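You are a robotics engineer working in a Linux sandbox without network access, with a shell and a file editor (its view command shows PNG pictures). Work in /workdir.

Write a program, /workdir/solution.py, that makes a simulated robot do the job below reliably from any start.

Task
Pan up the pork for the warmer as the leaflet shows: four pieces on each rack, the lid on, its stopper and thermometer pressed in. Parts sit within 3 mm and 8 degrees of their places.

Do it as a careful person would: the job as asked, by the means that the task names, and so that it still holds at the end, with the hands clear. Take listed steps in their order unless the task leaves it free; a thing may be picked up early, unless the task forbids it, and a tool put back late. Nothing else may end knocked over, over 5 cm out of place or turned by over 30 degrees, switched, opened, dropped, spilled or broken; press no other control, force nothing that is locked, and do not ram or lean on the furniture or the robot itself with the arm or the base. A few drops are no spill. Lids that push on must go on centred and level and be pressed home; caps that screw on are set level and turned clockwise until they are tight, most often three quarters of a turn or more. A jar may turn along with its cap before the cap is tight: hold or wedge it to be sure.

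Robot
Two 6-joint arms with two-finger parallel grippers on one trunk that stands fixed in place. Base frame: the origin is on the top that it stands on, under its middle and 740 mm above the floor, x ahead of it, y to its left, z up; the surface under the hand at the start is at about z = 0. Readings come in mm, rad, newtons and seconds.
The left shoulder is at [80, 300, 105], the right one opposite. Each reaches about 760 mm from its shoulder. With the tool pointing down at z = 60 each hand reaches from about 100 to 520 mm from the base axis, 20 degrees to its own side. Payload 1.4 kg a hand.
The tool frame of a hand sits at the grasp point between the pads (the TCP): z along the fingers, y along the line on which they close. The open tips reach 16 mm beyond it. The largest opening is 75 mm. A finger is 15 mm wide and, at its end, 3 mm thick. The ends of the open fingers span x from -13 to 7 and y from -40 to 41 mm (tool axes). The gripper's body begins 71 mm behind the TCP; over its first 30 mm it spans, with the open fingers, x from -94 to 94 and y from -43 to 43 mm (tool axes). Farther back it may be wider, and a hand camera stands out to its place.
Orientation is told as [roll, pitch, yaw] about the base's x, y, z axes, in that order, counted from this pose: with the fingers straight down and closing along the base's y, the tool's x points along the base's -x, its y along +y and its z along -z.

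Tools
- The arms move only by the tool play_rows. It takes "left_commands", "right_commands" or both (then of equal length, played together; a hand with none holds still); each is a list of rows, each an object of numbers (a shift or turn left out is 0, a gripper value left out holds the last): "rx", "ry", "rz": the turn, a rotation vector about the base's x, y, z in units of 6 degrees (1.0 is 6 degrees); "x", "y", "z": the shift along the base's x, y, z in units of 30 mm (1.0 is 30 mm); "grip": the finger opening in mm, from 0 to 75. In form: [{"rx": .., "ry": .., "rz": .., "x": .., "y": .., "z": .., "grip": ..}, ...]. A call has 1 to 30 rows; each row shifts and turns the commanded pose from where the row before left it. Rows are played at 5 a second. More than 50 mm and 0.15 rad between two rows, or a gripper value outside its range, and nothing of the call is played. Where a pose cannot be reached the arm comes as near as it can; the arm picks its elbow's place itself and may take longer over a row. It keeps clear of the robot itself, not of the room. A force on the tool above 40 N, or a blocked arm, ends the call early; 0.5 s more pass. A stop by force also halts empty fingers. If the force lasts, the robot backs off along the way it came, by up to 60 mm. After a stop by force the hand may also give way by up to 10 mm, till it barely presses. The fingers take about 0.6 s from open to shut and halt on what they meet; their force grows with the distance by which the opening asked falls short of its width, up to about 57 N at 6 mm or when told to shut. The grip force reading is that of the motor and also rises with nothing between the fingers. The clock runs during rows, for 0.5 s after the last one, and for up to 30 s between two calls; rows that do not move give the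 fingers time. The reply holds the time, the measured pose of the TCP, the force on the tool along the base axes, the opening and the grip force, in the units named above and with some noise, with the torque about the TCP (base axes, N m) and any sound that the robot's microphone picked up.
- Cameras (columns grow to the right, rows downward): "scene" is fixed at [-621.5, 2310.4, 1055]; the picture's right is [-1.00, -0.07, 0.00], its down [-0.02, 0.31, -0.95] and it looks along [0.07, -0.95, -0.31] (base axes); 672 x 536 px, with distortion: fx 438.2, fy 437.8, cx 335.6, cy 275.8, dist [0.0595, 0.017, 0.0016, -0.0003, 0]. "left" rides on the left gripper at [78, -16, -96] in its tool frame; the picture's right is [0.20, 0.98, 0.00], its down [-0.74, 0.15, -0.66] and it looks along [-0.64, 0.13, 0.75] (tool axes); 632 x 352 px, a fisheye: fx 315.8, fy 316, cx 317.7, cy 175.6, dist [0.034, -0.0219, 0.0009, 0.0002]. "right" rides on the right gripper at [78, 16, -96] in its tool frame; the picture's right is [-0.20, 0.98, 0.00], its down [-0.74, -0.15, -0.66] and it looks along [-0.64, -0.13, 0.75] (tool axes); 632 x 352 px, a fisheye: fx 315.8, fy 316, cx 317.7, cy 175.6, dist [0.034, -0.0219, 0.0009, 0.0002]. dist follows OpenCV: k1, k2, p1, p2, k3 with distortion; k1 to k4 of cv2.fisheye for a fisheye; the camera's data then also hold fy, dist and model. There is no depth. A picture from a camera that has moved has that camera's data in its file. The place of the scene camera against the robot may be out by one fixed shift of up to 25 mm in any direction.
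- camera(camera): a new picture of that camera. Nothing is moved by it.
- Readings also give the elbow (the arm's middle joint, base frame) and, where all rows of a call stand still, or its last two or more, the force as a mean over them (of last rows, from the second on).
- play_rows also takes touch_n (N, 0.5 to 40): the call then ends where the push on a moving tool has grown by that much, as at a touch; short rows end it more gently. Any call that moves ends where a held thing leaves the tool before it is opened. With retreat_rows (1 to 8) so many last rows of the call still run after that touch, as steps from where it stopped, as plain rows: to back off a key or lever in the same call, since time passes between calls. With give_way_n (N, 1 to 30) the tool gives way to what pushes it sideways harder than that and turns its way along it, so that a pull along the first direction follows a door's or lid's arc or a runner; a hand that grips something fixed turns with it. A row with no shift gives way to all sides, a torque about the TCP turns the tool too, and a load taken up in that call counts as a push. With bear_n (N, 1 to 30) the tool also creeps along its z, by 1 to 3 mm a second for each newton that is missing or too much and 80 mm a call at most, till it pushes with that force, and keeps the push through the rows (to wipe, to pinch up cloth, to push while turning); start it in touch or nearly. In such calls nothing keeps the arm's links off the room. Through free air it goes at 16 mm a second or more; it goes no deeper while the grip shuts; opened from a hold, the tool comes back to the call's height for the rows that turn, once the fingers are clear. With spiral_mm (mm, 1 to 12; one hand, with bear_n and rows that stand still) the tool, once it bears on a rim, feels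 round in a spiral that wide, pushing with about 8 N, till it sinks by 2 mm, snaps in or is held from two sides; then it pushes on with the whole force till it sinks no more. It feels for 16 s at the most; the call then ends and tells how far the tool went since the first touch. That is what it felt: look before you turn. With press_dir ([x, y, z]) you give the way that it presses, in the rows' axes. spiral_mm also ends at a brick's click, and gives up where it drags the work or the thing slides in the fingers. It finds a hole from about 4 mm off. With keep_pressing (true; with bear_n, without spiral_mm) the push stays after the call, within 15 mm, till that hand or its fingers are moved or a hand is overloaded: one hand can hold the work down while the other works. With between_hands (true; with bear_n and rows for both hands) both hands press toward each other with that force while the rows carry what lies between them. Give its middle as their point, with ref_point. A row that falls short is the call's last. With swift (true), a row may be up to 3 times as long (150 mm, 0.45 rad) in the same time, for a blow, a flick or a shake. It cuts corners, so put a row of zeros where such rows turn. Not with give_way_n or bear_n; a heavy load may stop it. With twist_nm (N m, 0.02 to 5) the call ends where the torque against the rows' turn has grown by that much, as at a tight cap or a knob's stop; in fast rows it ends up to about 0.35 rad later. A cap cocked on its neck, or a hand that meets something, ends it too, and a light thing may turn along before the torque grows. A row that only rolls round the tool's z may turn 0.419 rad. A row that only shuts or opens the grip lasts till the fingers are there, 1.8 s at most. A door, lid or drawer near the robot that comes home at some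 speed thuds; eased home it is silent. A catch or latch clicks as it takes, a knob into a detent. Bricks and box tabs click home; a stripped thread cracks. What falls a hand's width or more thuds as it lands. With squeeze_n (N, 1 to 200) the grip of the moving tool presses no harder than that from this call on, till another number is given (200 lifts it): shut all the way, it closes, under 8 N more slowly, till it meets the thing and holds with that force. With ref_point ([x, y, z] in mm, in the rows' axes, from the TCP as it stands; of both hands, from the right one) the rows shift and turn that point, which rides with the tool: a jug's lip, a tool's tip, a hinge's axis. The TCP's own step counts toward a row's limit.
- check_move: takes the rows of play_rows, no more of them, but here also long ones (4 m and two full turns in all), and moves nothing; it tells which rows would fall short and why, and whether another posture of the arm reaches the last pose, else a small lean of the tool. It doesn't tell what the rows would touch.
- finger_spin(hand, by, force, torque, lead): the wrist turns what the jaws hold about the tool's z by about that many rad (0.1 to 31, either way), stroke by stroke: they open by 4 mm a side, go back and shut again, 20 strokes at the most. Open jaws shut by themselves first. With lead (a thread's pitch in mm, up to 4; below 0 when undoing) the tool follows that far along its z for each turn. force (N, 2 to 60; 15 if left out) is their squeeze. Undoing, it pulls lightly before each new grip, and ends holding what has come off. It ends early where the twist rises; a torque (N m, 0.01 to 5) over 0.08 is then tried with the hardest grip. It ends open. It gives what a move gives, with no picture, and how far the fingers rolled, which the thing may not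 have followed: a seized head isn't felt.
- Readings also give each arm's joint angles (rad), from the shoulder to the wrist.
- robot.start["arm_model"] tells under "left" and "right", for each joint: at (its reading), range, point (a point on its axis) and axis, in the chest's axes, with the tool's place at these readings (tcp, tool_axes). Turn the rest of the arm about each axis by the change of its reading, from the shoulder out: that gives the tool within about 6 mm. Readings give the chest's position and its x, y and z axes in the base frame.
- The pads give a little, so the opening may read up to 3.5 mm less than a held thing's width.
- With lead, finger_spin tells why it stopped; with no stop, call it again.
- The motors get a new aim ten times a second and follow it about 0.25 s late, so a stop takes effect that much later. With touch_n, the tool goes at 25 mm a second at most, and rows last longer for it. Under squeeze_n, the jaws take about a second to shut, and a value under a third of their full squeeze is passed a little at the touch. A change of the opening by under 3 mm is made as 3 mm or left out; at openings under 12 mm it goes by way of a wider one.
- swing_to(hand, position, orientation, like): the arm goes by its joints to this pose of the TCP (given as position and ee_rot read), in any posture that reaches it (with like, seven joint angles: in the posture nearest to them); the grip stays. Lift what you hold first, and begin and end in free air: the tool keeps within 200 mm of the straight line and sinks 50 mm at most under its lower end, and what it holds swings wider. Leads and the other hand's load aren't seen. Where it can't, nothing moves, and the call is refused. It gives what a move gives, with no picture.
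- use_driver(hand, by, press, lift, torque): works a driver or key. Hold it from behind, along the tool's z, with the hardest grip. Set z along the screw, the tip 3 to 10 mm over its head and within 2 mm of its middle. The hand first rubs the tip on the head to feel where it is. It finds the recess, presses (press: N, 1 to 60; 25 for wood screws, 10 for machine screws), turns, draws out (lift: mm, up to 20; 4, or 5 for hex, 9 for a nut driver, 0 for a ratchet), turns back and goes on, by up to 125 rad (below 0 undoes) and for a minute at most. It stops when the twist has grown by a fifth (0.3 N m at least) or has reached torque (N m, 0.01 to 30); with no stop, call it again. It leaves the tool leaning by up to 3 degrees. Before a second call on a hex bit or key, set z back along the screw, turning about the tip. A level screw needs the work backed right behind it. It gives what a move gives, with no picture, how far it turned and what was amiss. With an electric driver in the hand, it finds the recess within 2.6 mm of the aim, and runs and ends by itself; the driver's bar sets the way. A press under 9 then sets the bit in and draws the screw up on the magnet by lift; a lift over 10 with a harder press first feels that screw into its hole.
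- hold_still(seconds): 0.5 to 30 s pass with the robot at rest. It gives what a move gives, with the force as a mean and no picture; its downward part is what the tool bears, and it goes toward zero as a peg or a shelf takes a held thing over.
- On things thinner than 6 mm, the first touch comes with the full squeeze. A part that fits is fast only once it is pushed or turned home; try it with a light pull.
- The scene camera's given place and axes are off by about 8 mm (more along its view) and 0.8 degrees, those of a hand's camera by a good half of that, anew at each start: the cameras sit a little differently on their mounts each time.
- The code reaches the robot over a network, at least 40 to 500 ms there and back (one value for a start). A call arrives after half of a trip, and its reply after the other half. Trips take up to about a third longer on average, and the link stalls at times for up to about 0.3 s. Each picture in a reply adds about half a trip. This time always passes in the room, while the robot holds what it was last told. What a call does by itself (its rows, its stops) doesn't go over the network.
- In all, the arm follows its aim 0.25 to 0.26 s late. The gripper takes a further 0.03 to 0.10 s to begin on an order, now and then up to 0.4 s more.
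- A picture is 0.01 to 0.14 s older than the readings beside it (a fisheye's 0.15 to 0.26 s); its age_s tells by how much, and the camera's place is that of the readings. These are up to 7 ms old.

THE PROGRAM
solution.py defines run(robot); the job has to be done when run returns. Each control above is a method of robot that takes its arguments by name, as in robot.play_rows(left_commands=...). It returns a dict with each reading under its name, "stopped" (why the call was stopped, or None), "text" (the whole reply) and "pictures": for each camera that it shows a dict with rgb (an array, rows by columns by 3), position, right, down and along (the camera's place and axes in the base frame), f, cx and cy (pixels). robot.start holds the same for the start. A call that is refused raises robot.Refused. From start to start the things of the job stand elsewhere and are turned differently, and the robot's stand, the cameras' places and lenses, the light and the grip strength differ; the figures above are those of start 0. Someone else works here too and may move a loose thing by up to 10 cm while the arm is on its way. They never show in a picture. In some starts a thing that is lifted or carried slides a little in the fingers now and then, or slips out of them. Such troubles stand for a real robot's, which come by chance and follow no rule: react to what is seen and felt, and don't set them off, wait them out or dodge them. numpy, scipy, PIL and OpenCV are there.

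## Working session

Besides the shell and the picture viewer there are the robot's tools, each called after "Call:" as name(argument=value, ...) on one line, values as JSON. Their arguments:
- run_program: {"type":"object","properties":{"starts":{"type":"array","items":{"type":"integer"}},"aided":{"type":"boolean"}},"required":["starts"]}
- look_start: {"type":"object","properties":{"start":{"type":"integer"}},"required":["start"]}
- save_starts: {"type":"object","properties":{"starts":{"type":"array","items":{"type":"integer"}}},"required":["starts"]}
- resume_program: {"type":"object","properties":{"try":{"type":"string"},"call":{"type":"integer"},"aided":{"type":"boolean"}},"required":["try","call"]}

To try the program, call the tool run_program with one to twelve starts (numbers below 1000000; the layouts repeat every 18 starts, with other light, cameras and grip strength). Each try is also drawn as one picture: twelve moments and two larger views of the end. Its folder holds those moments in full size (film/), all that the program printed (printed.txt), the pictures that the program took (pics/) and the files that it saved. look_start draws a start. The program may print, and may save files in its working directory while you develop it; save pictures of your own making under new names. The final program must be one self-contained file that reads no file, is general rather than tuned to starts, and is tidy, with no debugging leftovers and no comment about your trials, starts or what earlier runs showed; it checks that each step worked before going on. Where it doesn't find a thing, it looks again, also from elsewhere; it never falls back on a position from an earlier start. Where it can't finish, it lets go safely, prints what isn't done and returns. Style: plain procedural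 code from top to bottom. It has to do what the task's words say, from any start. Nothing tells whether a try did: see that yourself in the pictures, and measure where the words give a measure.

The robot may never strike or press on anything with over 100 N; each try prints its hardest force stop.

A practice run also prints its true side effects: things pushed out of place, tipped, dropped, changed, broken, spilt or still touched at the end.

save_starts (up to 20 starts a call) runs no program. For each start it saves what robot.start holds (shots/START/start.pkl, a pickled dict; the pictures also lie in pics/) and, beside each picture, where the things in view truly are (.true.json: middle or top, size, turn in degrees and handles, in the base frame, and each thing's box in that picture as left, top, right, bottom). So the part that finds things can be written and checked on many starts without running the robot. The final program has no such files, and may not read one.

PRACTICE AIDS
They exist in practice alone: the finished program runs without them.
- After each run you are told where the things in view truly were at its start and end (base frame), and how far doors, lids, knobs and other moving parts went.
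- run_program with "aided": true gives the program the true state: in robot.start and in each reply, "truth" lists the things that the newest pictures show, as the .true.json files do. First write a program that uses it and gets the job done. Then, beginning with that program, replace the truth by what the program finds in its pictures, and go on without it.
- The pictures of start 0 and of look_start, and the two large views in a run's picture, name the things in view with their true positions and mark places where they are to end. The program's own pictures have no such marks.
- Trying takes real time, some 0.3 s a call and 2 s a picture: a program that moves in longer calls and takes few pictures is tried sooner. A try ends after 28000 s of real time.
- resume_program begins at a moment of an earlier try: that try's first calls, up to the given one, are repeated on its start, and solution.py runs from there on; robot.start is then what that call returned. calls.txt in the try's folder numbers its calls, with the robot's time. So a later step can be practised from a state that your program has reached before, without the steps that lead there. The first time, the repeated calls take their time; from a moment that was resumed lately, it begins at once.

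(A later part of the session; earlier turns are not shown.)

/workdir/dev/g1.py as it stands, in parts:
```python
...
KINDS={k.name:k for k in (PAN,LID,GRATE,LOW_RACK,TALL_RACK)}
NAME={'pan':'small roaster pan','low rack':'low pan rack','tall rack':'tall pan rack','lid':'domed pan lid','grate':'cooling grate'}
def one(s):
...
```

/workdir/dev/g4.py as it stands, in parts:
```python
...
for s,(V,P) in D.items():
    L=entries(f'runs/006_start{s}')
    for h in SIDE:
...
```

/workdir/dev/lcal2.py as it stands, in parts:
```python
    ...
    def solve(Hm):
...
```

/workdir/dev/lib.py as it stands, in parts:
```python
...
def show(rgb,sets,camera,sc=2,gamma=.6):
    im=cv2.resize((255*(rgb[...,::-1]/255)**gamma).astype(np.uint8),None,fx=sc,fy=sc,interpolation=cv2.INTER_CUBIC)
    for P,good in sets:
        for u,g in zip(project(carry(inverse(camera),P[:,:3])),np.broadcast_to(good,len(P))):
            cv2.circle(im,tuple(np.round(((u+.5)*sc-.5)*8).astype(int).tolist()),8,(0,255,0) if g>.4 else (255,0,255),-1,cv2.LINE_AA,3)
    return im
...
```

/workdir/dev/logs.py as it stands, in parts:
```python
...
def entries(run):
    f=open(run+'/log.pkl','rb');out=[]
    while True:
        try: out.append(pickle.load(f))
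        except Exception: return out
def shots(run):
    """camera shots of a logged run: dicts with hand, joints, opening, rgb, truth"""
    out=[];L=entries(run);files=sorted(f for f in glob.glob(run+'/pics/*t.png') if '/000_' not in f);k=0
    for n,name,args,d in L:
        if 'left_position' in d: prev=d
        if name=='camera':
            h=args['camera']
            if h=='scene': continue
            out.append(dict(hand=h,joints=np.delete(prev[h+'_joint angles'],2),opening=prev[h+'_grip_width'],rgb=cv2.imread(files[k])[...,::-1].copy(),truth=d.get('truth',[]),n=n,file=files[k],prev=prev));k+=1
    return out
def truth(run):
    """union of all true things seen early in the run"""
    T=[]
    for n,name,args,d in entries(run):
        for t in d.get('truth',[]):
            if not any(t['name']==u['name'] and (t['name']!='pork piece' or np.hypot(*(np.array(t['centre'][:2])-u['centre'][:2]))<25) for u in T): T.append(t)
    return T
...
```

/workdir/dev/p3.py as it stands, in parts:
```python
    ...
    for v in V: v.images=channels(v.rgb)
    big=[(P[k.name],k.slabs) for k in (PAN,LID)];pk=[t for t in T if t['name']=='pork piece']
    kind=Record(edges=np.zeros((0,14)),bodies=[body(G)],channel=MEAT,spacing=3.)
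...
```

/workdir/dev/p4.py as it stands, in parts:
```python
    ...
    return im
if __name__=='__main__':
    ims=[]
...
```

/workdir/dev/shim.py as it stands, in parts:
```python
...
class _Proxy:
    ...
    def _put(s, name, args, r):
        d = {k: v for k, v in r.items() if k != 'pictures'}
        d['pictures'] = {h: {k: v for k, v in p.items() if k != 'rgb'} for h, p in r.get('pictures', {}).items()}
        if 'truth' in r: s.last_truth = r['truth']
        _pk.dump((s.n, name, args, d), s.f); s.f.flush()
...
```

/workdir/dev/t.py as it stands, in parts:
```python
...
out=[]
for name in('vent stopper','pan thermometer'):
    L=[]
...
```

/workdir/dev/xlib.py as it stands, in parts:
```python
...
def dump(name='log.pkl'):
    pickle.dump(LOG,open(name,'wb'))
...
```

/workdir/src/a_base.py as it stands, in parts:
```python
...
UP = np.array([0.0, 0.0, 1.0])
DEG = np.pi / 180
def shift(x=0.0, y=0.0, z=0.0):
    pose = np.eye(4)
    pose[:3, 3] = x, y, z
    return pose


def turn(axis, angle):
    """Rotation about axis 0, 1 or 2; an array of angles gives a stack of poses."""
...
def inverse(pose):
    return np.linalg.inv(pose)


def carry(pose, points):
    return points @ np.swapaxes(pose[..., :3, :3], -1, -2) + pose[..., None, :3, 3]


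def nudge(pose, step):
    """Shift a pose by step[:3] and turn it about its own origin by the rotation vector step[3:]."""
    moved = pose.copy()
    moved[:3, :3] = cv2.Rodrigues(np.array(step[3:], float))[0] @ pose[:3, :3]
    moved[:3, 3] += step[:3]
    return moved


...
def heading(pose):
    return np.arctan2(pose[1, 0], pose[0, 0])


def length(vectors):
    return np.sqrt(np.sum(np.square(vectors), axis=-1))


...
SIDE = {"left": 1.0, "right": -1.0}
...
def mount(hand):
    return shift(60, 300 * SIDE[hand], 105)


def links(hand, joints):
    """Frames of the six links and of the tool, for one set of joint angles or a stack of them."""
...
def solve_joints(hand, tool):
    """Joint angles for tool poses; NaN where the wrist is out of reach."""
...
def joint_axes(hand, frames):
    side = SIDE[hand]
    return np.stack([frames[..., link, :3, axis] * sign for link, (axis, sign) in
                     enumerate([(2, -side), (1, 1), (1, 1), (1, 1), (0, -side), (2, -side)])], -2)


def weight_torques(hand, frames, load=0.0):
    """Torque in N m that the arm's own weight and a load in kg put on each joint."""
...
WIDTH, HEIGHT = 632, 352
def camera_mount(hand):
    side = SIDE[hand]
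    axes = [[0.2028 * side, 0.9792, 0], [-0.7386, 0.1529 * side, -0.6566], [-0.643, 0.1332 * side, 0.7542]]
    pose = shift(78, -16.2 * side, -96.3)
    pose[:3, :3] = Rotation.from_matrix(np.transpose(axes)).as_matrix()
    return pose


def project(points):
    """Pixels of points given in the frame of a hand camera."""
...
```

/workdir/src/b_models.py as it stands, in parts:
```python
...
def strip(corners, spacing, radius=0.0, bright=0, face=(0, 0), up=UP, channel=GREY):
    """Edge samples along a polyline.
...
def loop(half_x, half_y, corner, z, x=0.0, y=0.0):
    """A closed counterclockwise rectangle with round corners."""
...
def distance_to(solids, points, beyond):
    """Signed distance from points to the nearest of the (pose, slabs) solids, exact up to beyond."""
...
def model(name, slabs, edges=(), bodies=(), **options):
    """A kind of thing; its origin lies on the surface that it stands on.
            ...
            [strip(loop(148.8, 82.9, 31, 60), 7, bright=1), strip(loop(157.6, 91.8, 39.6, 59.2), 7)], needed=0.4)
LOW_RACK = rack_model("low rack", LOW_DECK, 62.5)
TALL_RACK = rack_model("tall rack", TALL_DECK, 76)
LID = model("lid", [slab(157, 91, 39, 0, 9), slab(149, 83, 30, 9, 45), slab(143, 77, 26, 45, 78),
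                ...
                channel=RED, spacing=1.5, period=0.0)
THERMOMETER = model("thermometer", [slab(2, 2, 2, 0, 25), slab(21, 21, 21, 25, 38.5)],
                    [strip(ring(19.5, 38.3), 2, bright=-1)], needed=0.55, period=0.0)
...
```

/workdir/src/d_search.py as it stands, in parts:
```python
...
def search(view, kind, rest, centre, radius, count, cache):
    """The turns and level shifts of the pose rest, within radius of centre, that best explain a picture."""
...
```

```bash
cd /workdir; cat > src/e_filter.py <<'E'
# ------------------------------------------------------------------ the estimate of arms and things

# An arm's errors: joint offsets, joint give per N m, a drift that fades with posture, and its mount.
OFFSETS, GIVE, DRIFT, BASE = slice(0, 6), slice(6, 12), slice(12, 18), slice(18, 24)
USUAL_ERRORS = np.r_[np.r_[np.zeros(6), 0, 0.06, 0, 0.15, 0.75, 0, np.zeros(6)] * DEG, 2.8, 0, -1, 0, -0.87 * DEG, 0]
ERROR_SIZES = np.r_[np.r_[0.6, 0.6, 0.7, 2.7, 1.8, 2.7, 0.001, 0.03, 0.03, 0.2, 0.25, 0.3,
                          0.1, 0.08, 0.1, 0.15, 0.15, 0.15] * DEG, 11, 4, 4, np.array([0.3, 0.55, 0.1]) * DEG]
BACKLASH = np.array([0.14, 0, 0, 0, 0.04, 0.04]) * DEG
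MOUNT_SIZES = np.array([4, 4, 4, 0.5 * DEG, 0.5 * DEG, 0.5 * DEG])


def new_world(robot):
    arms = {hand: Record(hand=hand, errors=USUAL_ERRORS.copy(), slot=slice(24 * index, 24 * index + 24),
                         camera=camera_mount(hand), mount_spread=np.diag(MOUNT_SIZES ** 2), held=None,
                         joints=np.zeros(6), last_look=np.zeros(6), slack=np.zeros(6))
            for index, hand in enumerate(SIDE)}
    world = Record(robot=robot, arms=arms, things=[], spread=np.diag(np.tile(ERROR_SIZES, 2) ** 2))
    note(world, robot.start)
    return world


def note(world, reply):
    """Take in the readings of a reply."""
    for hand, arm in world.arms.items():
        joints = np.delete(reply[hand + "_joint angles"], 2)
        arm.slack = np.clip(arm.slack - (joints - arm.joints), -BACKLASH, BACKLASH)
        arm.joints, arm.opening = joints, reply[hand + "_grip_width"]
        if arm.held:
            arm.held.pose = tool_pose(arm) @ arm.held.grip
    return reply


def joint_errors(arm, joints, load=None):
    load = (arm.held.kind.mass if arm.held else 0.0) if load is None else load
    return arm.errors[OFFSETS] + arm.errors[DRIFT] + arm.errors[GIVE] * weight_torques(arm.hand, links(arm.hand, joints), load)


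def mount_error(arm):
    return nudge(mount(arm.hand), arm.errors[BASE]) @ inverse(mount(arm.hand))


def true_links(arm, joints):
    """Where the links truly are at these joint readings."""
    return mount_error(arm) @ links(arm.hand, joints + joint_errors(arm, joints))


def tool_pose(arm):
    return true_links(arm, arm.joints + arm.slack)[6]


def joints_for(arm, tool):
    """The joint readings at which the tool truly has this pose."""
    joints = solve_joints(arm.hand, inverse(mount_error(arm)) @ tool)
    return joints - joint_errors(arm, joints)


def turned_spread(pose, sizes):
    """The spread in table axes of errors whose sizes are given along the pose's heading."""
    axes = np.kron(np.eye(2), turn(2, heading(pose))[:3, :3])
    return axes @ np.diag(np.square(sizes)) @ axes.T


def add_thing(world, kind):
    count = len(world.spread)
    world.spread = np.pad(world.spread, (0, 6))
    world.things.append(Record(kind=kind, slot=slice(count, count + 6), pose=None, place=None))
    return world.things[-1]


def forget(world, thing, pose, sizes):
    """Start a thing's estimate anew at this pose."""
    thing.pose = pose
    world.spread[thing.slot] = world.spread[:, thing.slot] = 0
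    world.spread[thing.slot, thing.slot] = turned_spread(pose, sizes)


def loosen(world, thing, sizes):
    world.spread[thing.slot, thing.slot] += turned_spread(thing.pose, sizes)


def solids(things):
    return [(thing.pose, thing.kind.slabs) for thing in things if thing.pose is not None]


def blinds(world, thing):
    """The solids that may hide a thing, and those against which its outline would not show."""
    others = [other for other in world.things if other is not thing]
    return (solids(other for other in others if other.kind.opaque),
            solids(other for other in others if other.kind.channel == thing.kind.channel != GREY))


def aim(world, view):
    """Bring a view's camera pose up to date; the drift of other postures is forgotten on the way."""
    arm = view.arm
    kept = np.exp(-length(view.joints - arm.last_look) / 1.2)
    arm.last_look = view.joints
    arm.errors[DRIFT] *= kept
    index = np.arange(arm.slot.start, arm.slot.stop)[DRIFT]
    world.spread[index] *= kept
    world.spread[:, index] *= kept
    world.spread[index, index] += (1 - kept ** 2) * ERROR_SIZES[DRIFT] ** 2
    view.camera = true_links(arm, view.joints)[6] @ arm.camera


def arm_effect(world, arm, joints, point):
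    """How the errors of the estimate shift and turn a point that rides with the hand."""
    frames = true_links(arm, joints)
    axes = joint_axes(arm.hand, frames)
    by_joint = np.hstack([np.cross(axes, point - frames[:6, :3, 3]), axes]).T
    by_mount = np.eye(6)
    by_mount[:3, 3:] = np.cross(np.eye(3), point - mount(arm.hand)[:3, 3]).T
    effect = np.zeros((6, len(world.spread)))
    effect[:, arm.slot] = np.hstack([by_joint, by_joint * weight_torques(arm.hand, frames), by_joint, by_mount])
    return effect


def fit_noise(kind, ray):
    """What a fit to one picture may be off by, for the model is not exact; most of it along the ray."""
    span = length(kind.slabs[:, 3:5] + kind.slabs[:, 6:7]).max()
    error = kind.roughness / 1.5 + length(ray) / 1500
    noise = np.diag(np.square([error] * 3 + [2 * error / span] * 2 + [error / span]))
    noise[:3, :3] += np.outer(ray, ray) * (error / span) ** 2
    return noise


def absorb(world, effect, spread, step, new_spread):
    """Kalman update: a quantity that was expected with this spread has moved by step and has new_spread."""
    gain = np.linalg.solve(spread, effect @ world.spread).T
    change = gain @ step
    world.spread -= gain @ (spread - new_spread) @ gain.T
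    world.spread = (world.spread + world.spread.T) / 2
    for arm in world.arms.values():
        arm.errors = arm.errors + change[arm.slot]
    for thing in world.things:
        if thing.pose is not None:
            thing.pose = nudge(thing.pose, change[thing.slot])


def observe(world, view, thing, start=None):
    """Fit a thing where it is expected and, if it is there, learn from the fit."""
    aim(world, view)
    centre = thing.pose[:3, 3]
    effect = -arm_effect(world, view.arm, view.joints, centre)
    effect[:, thing.slot] = np.eye(6)
    spread = effect @ world.spread @ effect.T + fit_noise(thing.kind, centre - view.camera[:3, 3])
    found = fit(view, thing.kind, thing.pose, spread, blinds(world, thing), start)
    found.good = found.score > thing.kind.needed and found.share > 0.15 and found.surprise < 28
    if found.good:
        absorb(world, effect, spread, found.step, found.spread)
    return found


def remember(world):
    return world.spread.copy(), [(item, vars(item).copy()) for item in [*world.arms.values(), *world.things]]


def recall(world, memory):
    world.spread = memory[0].copy()
    for item, fields in memory[1]:
        vars(item).update(fields)


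# ------------------------------------------------------------------ pictures

FINGER = np.array([(6.7, 0, 16), (6.7, 2.6, 16), (-5.5, 0, 16), (-5.5, 2.6, 16),
                   (6.7, 0, -10.4), (6.7, 7.5, -10.4), (-27, 0, -10.4), (-27, 7.5, -10.4),
                   (6.7, 2, -53.3), (6.7, 25.5, -53.3), (-64, 2, -53.3), (-64, 25.5, -53.3),
                   (6.7, 2, -72), (6.7, 25.5, -72), (-64, 2, -72), (-64, 25.5, -72)])


def free_pixels(arm):
    """The part of the picture that the gripper does not cover."""
    free = np.ones((HEIGHT, WIDTH), np.uint8)
    parts = [FINGER[rows] * [1, side, 1] + [0, side * arm.opening / 2, 0]
             for side in (1, -1) for rows in (slice(0, 8), slice(4, 16))]
    shares = np.linspace(0, 1, 5)[:, None, None, None]
    for corners in parts + [loop(45, 48, 0, -60, -38)[::7], loop(45, 48, 0, -75, -38)[::7]]:
        dense = (shares * corners + (1 - shares) * corners[:, None]).reshape(-1, 3)
        cv2.fillConvexPoly(free, cv2.convexHull(project(carry(inverse(arm.camera), dense)).astype(np.int32)), 0)
    return cv2.erode(free, np.ones((9, 9)), borderValue=0) > 0


def channels(rgb):
    """Log brightness, and three cuts of a redness that is blind to grey, to brass and to the colour cast."""
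    logs = np.log(cv2.GaussianBlur(np.float32(rgb), (0, 0), 0.7) + 12)
    redness = logs @ np.float32([1, -1.6, 0.6])
    redness -= np.median(redness[np.abs(redness - np.percentile(redness[::5], 30)) < 0.1])
    return [logs.mean(2), 1.5 * np.clip(redness, 0.02, 0.28), np.maximum(redness - 0.35, 0), np.maximum(-2 * redness, 0)]


def take_view(world, arm):
    rgb = world.robot.camera(camera=arm.hand)["pictures"][arm.hand]["rgb"]
    view = Record(arm=arm, joints=arm.joints + arm.slack, free=free_pixels(arm), images=channels(rgb))
    aim(world, view)
    return view


def find_camera_mount(arm, view):
    """Correct the camera's place on the hand from the edges of the open fingers."""
    edges = []
    for side in (1, -1):
        corners = FINGER * [1, side, 1] + [0, side * arm.opening / 2, 0]
        far_edge = [(-5.6, side * arm.opening / 2, 15.3), (-48, side * (arm.opening / 2 + 2.2), -34.6)]
        edges += [strip(corners[[0, 1, 5, 9]], 2, bright=-side, up=(1, 0, 0)), strip(far_edge, 3, bright=side, up=(1, 0, 0))]
    on_hand = Record(camera=arm.camera, images=view.images, free=np.indices((HEIGHT, WIDTH))[0] < 295)
    found = fit(on_hand, model("fingers", [], edges), np.eye(4), arm.mount_spread)
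    if found.score > 0.5 and found.surprise < 28:
        arm.camera = inverse(found.pose) @ arm.camera
        arm.mount_spread = found.spread + np.diag((MOUNT_SIZES / 20) ** 2)
    return found


E
cat > src/f_find.py <<'E'
# ------------------------------------------------------------------ finding things

WANTED = [PAN, GRATE, LOW_RACK, TALL_RACK, LID, HOLDER, LEAFLET] + [PORK] * 8 + [STOPPER, THERMOMETER]
SMALL = ("pork", "stopper", "thermometer")
ON_TABLE = np.array([60, 60, 0.3, 0.1 * DEG, 0.1 * DEG, 0.5])


def doubt(kind):
    """The sizes of the errors of a pose that a search has given."""
    if kind is PORK:
        return np.array([12, 12, 7, 2 * DEG, 10 * DEG, 12 * DEG])
    return np.array([12, 12, 5, 2 * DEG, 2 * DEG, 0.01]) if kind.name in SMALL else ON_TABLE


def middle(kind, pose):
    return carry(pose, UP[None] * (kind.slabs[:, 2] + kind.slabs[:, 5]).max() / 2)[0]


def onto_support(world, thing, pose, eye):
    """Slide a small thing along the line of sight until it stands on something."""
    if thing.kind.name not in SMALL:
        return pose
    ray = middle(thing.kind, pose) - eye
    steps = (np.arange(150, -1, -3.0) - pose[2, 3])[:, None] / ray[2] * ray
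    supports = solids(other for other in world.things if other is not thing and other.kind in (GRATE, PAN, LID, LOW_RACK, TALL_RACK))
    stands = np.r_[distance_to(supports, pose[:3, 3] + steps[:-1], 1) < 1, True]
    return shift(*steps[stands.argmax()]) @ pose


def sightings(world, view, things, centre, radius, floor=0.0):
    """Search one picture for things of these kinds; gives the fits that are worth a closer look."""
    aim(world, view)
    cache, results = {}, []
    for thing in things:
        kind = thing.kind
        for pose in search(view, kind, shift(z=floor), centre, radius, 9 if kind is PORK else 3, cache):
            pose = onto_support(world, thing, pose, view.camera[:3, 3])
            effect = arm_effect(world, view.arm, view.joints, pose[:3, 3])
            spread = (effect @ world.spread @ effect.T + turned_spread(pose, doubt(kind))
                      + fit_noise(kind, pose[:3, 3] - view.camera[:3, 3]))
            found = fit(view, kind, pose, spread, blinds(world, thing)[:1], pose)
            if found.score > kind.needed and found.share > 0.35 and found.surprise < 20:
                results.append(Record(kind=kind, view=view, rest=pose, seen=inverse(view.camera) @ found.pose,
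                                      quality=found.score * np.sqrt(found.share)))
    return sorted(results, key=lambda sighting: -sighting.quality)


def seen_pose(world, sighting, like):
    """Where a sighting puts its thing now, turned by the thing's symmetry to head as like does."""
    aim(world, sighting.view)
    pose = sighting.view.camera @ sighting.seen
    return pose @ turn(2, np.pi) if sighting.kind.period == np.pi and pose[:3, 0] @ like[:3, 0] < 0 else pose


def adopt(world, thing, sighting):
    """Start a thing's estimate from a sighting, unless another thing is there."""
    pose = seen_pose(world, sighting, sighting.rest)
    others = solids(other for other in world.things if other is not thing)
    if distance_to(others, middle(thing.kind, pose)[None], 0)[0] < 0:
        return False
    forget(world, thing, shift(*pose[:2, 3], sighting.rest[2, 3]) @ turn(2, heading(pose)), doubt(thing.kind))
    return observe(world, sighting.view, thing, pose).good


def agreement(world, views, thing):
    """Fit a thing in all views, nearest first; how much more speaks for its being there than against it."""
    ordered = sorted(views, key=lambda view: length(view.camera[:3, 3] - thing.pose[:3, 3]))
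    fits = [observe(world, view, thing) for view in ordered if length(view.camera[:3, 3] - thing.pose[:3, 3]) < 680]
    return sum(found.share * (1 if found.good else -1) for found in fits)


def sight_table(world, views, things):
    """Search what each view shows of the table."""
    kinds = list({thing.kind.name: thing for thing in things}.values())
    results = []
    for view in views:
        ahead = view.camera[:3, 2] - 0.15 * view.camera[:3, 1]
        centre = view.camera[:3, 3] + ahead * min(view.camera[2, 3] / max(-ahead[2], 0.1), 500)
        results += sightings(world, view, kinds, centre, 390)
    return sorted(results, key=lambda sighting: -sighting.quality)


def calibrate(world, views):
    """Learn the arms' errors from the parts that can be told from a single picture."""
    landmarks = [thing for thing in world.things if thing.kind in (PAN, GRATE, LOW_RACK, TALL_RACK)]
    left = sight_table(world, views, landmarks)
    for _ in range(2):
        waiting, left = left, []
        for sighting in waiting:
            thing, memory = next(thing for thing in landmarks if thing.kind is sighting.kind), remember(world)
            if not (adopt(world, thing, sighting) if thing.pose is None
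                    else observe(world, sighting.view, thing, seen_pose(world, sighting, thing.pose)).good):
                recall(world, memory)
                left.append(sighting)
    for thing in landmarks:
        thing.pose = None
    world.spread *= 4


def identify(world, views, things, candidates):
    """Give each thing the best of the sightings that the other views bear out."""
    for thing in things:
        for sighting in [sighting for sighting in candidates if sighting.kind is thing.kind]:
            candidates.remove(sighting)
            memory = remember(world)
            if adopt(world, thing, sighting) and agreement(world, views, thing) > 0.5:
                break
            recall(world, memory)


E
cat > dev/t1.py <<'E'
# offline survey test on logged runs
from lib import *
import lib,sys,time
NAME={'pan':'small roaster pan','low rack':'low pan rack','tall rack':'tall pan rack','lid':'domed pan lid','grate':'cooling grate','pork':'pork piece','stopper':'vent stopper','thermometer':'pan thermometer','leaflet':'leaflet'}
def replay(run):
    L=entries(run);S={v['n']:v for v in shots(run)}
    rob=Record(start=L[0][3]);w=new_world(rob);V=[]
    for n,name,a,d in L[1:]:
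        if 'left_position' in d: note(w,d)
        if n in S:
            rob.camera=lambda camera:{'pictures':{camera:{'rgb':S[n]['rgb']}}};arm=w.arms[S[n]['hand']];v=take_view(w,arm);v.n=n;v.rgb=S[n]['rgb'];V.append(v)
            if arm.opening>70: f=find_camera_mount(arm,v);v.mount=(round(f.score,2),round(f.surprise))
    return w,V
def compare(w,T,verbose=True):
    A=[];B=[]
    for t in w.things:
        if t.pose is not None and t.kind in(PAN,GRATE,LOW_RACK,TALL_RACK,LID): A.append(t.pose[:2,3]);B.append([u for u in T if u['name']==NAME[t.kind.name]][0]['centre'][:2])
    A=np.array(A);B=np.array(B);a=A-A.mean(0);b=B-B.mean(0);th=np.arctan2((a[:,0]*b[:,1]-a[:,1]*b[:,0]).sum(),(a*b).sum());G=shift(*B.mean(0))@turn(2,th)@shift(*-A.mean(0))
    out=f'gauge {(B-A).mean(0)} {th/DEG:.1f} |'
    for t in w.things:
        if t.pose is None: out+=f' MISSING {t.kind.name} |';continue
        if t.kind is HOLDER: continue
        p=G@t.pose;c=middle(t.kind,p);us=[u for u in T if u['name']==NAME[t.kind.name]]
        if not us: out+=f' notruth {t.kind.name} {c} |';continue
        u=min(us,key=lambda u:length(c-u['centre']));e=c-u['centre'];dy=((heading(p)/DEG-u['yaw']+90)%180-90)*(t.kind.period>0)
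        bad=np.abs(e).max()>(3 if t.kind is not LEAFLET else 10) or abs(dy)>4
        if bad or verbose: out+=f" {t.kind.name[:4]} {e.round(1)} {dy:.1f}{' t%d/%d'%(u['tilt'],np.arcsin(p[2,0])/DEG) if t.kind is PORK else ''}{' BAD' if bad else ''} |"
    return out
if __name__=='__main__':
  for s in sys.argv[1:]:
    run=f'runs/006_start{s}';t0=time.time();w,V=replay(run);T=truth(run)
    for k in WANTED: add_thing(w,k)
    t1=time.time();calibrate(w,V);t2=time.time()
    big=[t for t in w.things if t.kind.name not in SMALL];identify(w,V,big,sight_table(w,V,big));t3=time.time()
    small=[t for t in w.things if t.kind.name in SMALL];identify(w,V,small,sight_table(w,V,small));t4=time.time()
    print(s,np.diff([t0,t1,t2,t3,t4]).round(),compare(w,T,len(sys.argv)==2));print('   mounts',[v.mount for v in V if hasattr(v,'mount')])
    pickle.dump((w.arms,w.things,w.spread),open(f'/tmp/world{s}.pkl','wb'))
E
OMP_NUM_THREADS=1 python3 dev/t1.py 1
```

```text
1 [ 1. 19. 43. 10.] gauge [-0.03 -1.89] 0.3 | pan [ 0.3 -0.1  0. ] -0.0 | grat [-0.1  0.   0.1] 0.0 | low  [ 0.5 -0.1 -0.6] 0.4 | tall [-0.1 -0.1 -0.3] -0.4 | lid [-0.5  0.3 -0.4] 0.0 | leaf [-2.5 -1.9  2.1] 0.3 | pork [-0.5  1.6  0.6] 1.8 t0/0 | pork [-1.4 -0.1  0.6] -0.1 t0/1 | pork [1.1 0.6 1.3] -0.7 t0/5 | pork [0.8 0.3 2.1] 1.3 t0/4 | pork [1.5 1.5 7. ] -0.4 t124/-1 BAD | pork [-1.1 -0.   0.4] 0.2 t0/0 | pork [-0.4  1.4 -1.7] 1.4 t0/2 | pork [0.6 0.7 1.9] 0.1 t0/3 | stop [ 1.1  0.5 -0.1] 0.0 | ther [0.6 0.2 2.7] -0.0 |
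   mounts [(np.float64(0.89), 6), (np.float64(0.81), 1), (np.float64(0.48), 0), (np.float64(0.8), 1), (np.float64(0.69), 1), (np.float64(0.88), 7), (np.float64(0.78), 0), (np.float64(0.34), 0), (np.float64(0.54), 0), (np.float64(0.53), 0)]
```

```bash
cd /workdir; ls; ls src dev runs | head -100; wc -l src/*.py; cat src/a_base.py
```

```text
dev
pics
runs
shots
solution.py
src
start0
v
dev:
b1.py
b2.py
ba.pkl
ba.py
cal_start11.pkl
cal_start4.pkl
cam.py
data.py
e1.py
e2.py
e3.py
e4.py
f1.py
f2.py
f3.py
f4.py
g1.py
g2.py
g3.py
g4.py
g5.py
geo.py
kin.py
layouts.py
lcal.pkl
lcal.py
lcal2.pkl
lcal2.py
leaf.py
lfit.py
lfit2.py
lib.py
logs.py
m.py
mont.py
mount.py
o1.py
p1.py
p2.py
p3.py
p4.py
s1.py
s2.py
shim.py
sv.py
sv2.py
t.py
t1.py
ws.py
xlib.py

runs:
002_start4
003_start4
004_start11
004_start4
005_start4
006_start0
006_start1
006_start12
006_start14
006_start16
006_start17
006_start2
006_start3
006_start5
006_start6
006_start7
006_start9

src:
a_base.py
b_models.py
c_fit.py
d_search.py
e_filter.py
f_find.py
  164 src/a_base.py
  116 src/b_models.py
  155 src/c_fit.py
   64 src/d_search.py
  212 src/e_filter.py
  110 src/f_find.py
  821 total
"""Pan up the pork: two racks with four pieces each, then the lid, its stopper and its thermometer.

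Lengths are in mm and poses are 4 x 4 matrices in the frame of the table.  The hand cameras fit
models of the parts; one Kalman filter holds the poses of the parts and the errors of both arms.
"""
from types import SimpleNamespace as Record

import cv2
import numpy as np
from scipy.spatial.transform import Rotation

# ------------------------------------------------------------------ poses

UP = np.array([0.0, 0.0, 1.0])
DEG = np.pi / 180


def shift(x=0.0, y=0.0, z=0.0):
    pose = np.eye(4)
    pose[:3, 3] = x, y, z
    return pose


def turn(axis, angle):
    """Rotation about axis 0, 1 or 2; an array of angles gives a stack of poses."""
    angle = np.asarray(angle, float)
    pose = np.zeros(angle.shape + (4, 4))
    i, j = (axis + 1) % 3, (axis + 2) % 3
    pose[..., axis, axis] = pose[..., 3, 3] = 1
    pose[..., i, i] = pose[..., j, j] = np.cos(angle)
    pose[..., j, i] = np.sin(angle)
    pose[..., i, j] = -np.sin(angle)
    return pose


def inverse(pose):
    return np.linalg.inv(pose)


def carry(pose, points):
    return points @ np.swapaxes(pose[..., :3, :3], -1, -2) + pose[..., None, :3, 3]


def nudge(pose, step):
    """Shift a pose by step[:3] and turn it about its own origin by the rotation vector step[3:]."""
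    moved = pose.copy()
    moved[:3, :3] = cv2.Rodrigues(np.array(step[3:], float))[0] @ pose[:3, :3]
    moved[:3, 3] += step[:3]
    return moved


def difference(pose, origin):
    """The step that nudges origin to pose."""
    rotation = Rotation.from_matrix(pose[:3, :3] @ origin[:3, :3].T)
    return np.r_[pose[:3, 3] - origin[:3, 3], rotation.as_rotvec()]


def heading(pose):
    return np.arctan2(pose[1, 0], pose[0, 0])


def length(vectors):
    return np.sqrt(np.sum(np.square(vectors), axis=-1))


def unit(vectors):
    return vectors / (length(vectors)[..., None] + 1e-9)


# ------------------------------------------------------------------ arms

SIDE = {"left": 1.0, "right": -1.0}
JOINT_LOW = np.array([-2.583, -1.536, 0.40, -1.536, 0.25, -2.059])
JOINT_HIGH = np.array([3.019, 2.059, 3.054, 1.536, 2.89, 2.059])
UPPER_ARM, FOREARM, ELBOW_BEND = 264.0, np.hypot(60, 245), np.arctan2(60, 245)
TCP_FROM_WRIST = np.array([44.0, 0.0, 166.3])
FINGERS_DOWN = turn(1, np.pi)


def mount(hand):
    return shift(60, 300 * SIDE[hand], 105)


def links(hand, joints):
    """Frames of the six links and of the tool, for one set of joint angles or a stack of them."""
    side, q = SIDE[hand], np.moveaxis(np.asarray(joints, float), -1, 0)
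    frames = [mount(hand) @ turn(2, -side * q[0])]
    for step in (shift(20) @ turn(1, q[1]), shift(z=UPPER_ARM) @ turn(1, q[2]),
                 shift(-60, 0, 245) @ turn(1, q[3]), shift(z=74) @ turn(0, side * (np.pi / 2 - q[4])),
                 turn(2, -side * q[5]), shift(*TCP_FROM_WRIST)):
        frames.append(frames[-1] @ step)
    return np.stack(frames, -3)


def solve_joints(hand, tool):
    """Joint angles for tool poses; NaN where the wrist is out of reach."""
    side = SIDE[hand]
    wrist = tool[..., :3, 3] - tool[..., :3, :3] @ TCP_FROM_WRIST - mount(hand)[:3, 3]
    azimuth = np.arctan2(wrist[..., 1], wrist[..., 0])
    local = turn(2, -azimuth) @ tool
    pitch = np.arctan2(local[..., 0, 2], local[..., 2, 2]) % (2 * np.pi)
    swing = np.arcsin(np.clip(-local[..., 1, 2], -1, 1))
    rest = turn(0, -swing) @ turn(1, -pitch) @ local
    out = np.hypot(wrist[..., 0], wrist[..., 1]) - 20 - 74 * np.sin(pitch)
    rise = wrist[..., 2] - 74 * np.cos(pitch)
    cosine = (out ** 2 + rise ** 2 - UPPER_ARM ** 2 - FOREARM ** 2) / (2 * UPPER_ARM * FOREARM)
    bend = np.arccos(np.where(np.abs(cosine) < 1, cosine, np.nan))
    shoulder = np.arctan2(out, rise) - np.arctan2(FOREARM * np.sin(bend), UPPER_ARM + FOREARM * np.cos(bend))
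    elbow = bend + ELBOW_BEND
    return np.stack([-side * azimuth, shoulder, elbow, pitch - shoulder - elbow, np.pi / 2 - side * swing,
                     -side * np.arctan2(rest[..., 1, 0], rest[..., 0, 0])], -1)


def joint_room(joints):
    """Angle left to the nearest joint limit; negative where there is no solution."""
    return np.nan_to_num(np.minimum(joints - JOINT_LOW, JOINT_HIGH - joints).min(-1), nan=-1.0)


def joint_axes(hand, frames):
    side = SIDE[hand]
    return np.stack([frames[..., link, :3, axis] * sign for link, (axis, sign) in
                     enumerate([(2, -side), (1, 1), (1, 1), (1, 1), (0, -side), (2, -side)])], -2)


def weight_torques(hand, frames, load=0.0):
    """Torque in N m that the arm's own weight and a load in kg put on each joint."""
    origins = frames[..., :3, 3]
    along = frames[..., 6, :3, 2]
    masses = [(1, 1.47, (origins[..., 1, :] + origins[..., 2, :]) / 2),
              (2, 0.98, (origins[..., 2, :] + origins[..., 3, :]) / 2),
              (3, 0.46, (origins[..., 3, :] + origins[..., 4, :]) / 2),
              (4, 0.35, origins[..., 4, :] + 10 * along),
              (5, 0.60, origins[..., 4, :] + 80 * along), (5, load, origins[..., 6, :])]
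    axes, torques = joint_axes(hand, frames), np.zeros(frames.shape[:-3] + (6,))
    for link, mass, centre in masses:
        lever = centre[..., None, :] - origins[..., :link + 1, :]
        torques[..., :link + 1] += 9.81e-3 * mass * (lever[..., 0] * axes[..., :link + 1, 1]
                                                     - lever[..., 1] * axes[..., :link + 1, 0])
    return torques


# ------------------------------------------------------------------ cameras

FOCAL, CENTRE = np.array([315.8, 316.0]), np.array([317.7, 175.6])
DISTORTION = (0.034, -0.0219, 0.0009, 0.0002)
WIDTH, HEIGHT = 632, 352


def camera_mount(hand):
    side = SIDE[hand]
    axes = [[0.2028 * side, 0.9792, 0], [-0.7386, 0.1529 * side, -0.6566], [-0.643, 0.1332 * side, 0.7542]]
    pose = shift(78, -16.2 * side, -96.3)
    pose[:3, :3] = Rotation.from_matrix(np.transpose(axes)).as_matrix()
    return pose


def project(points):
    """Pixels of points given in the frame of a hand camera."""
    radius = np.hypot(points[..., 0], points[..., 1]) + 1e-9
    angle = np.minimum(np.arctan2(radius, points[..., 2]), 1.5)
    bent = angle * np.polyval(DISTORTION[::-1] + (1.0,), angle ** 2)
    return CENTRE + FOCAL * points[..., :2] * (bent / radius)[..., None]
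```

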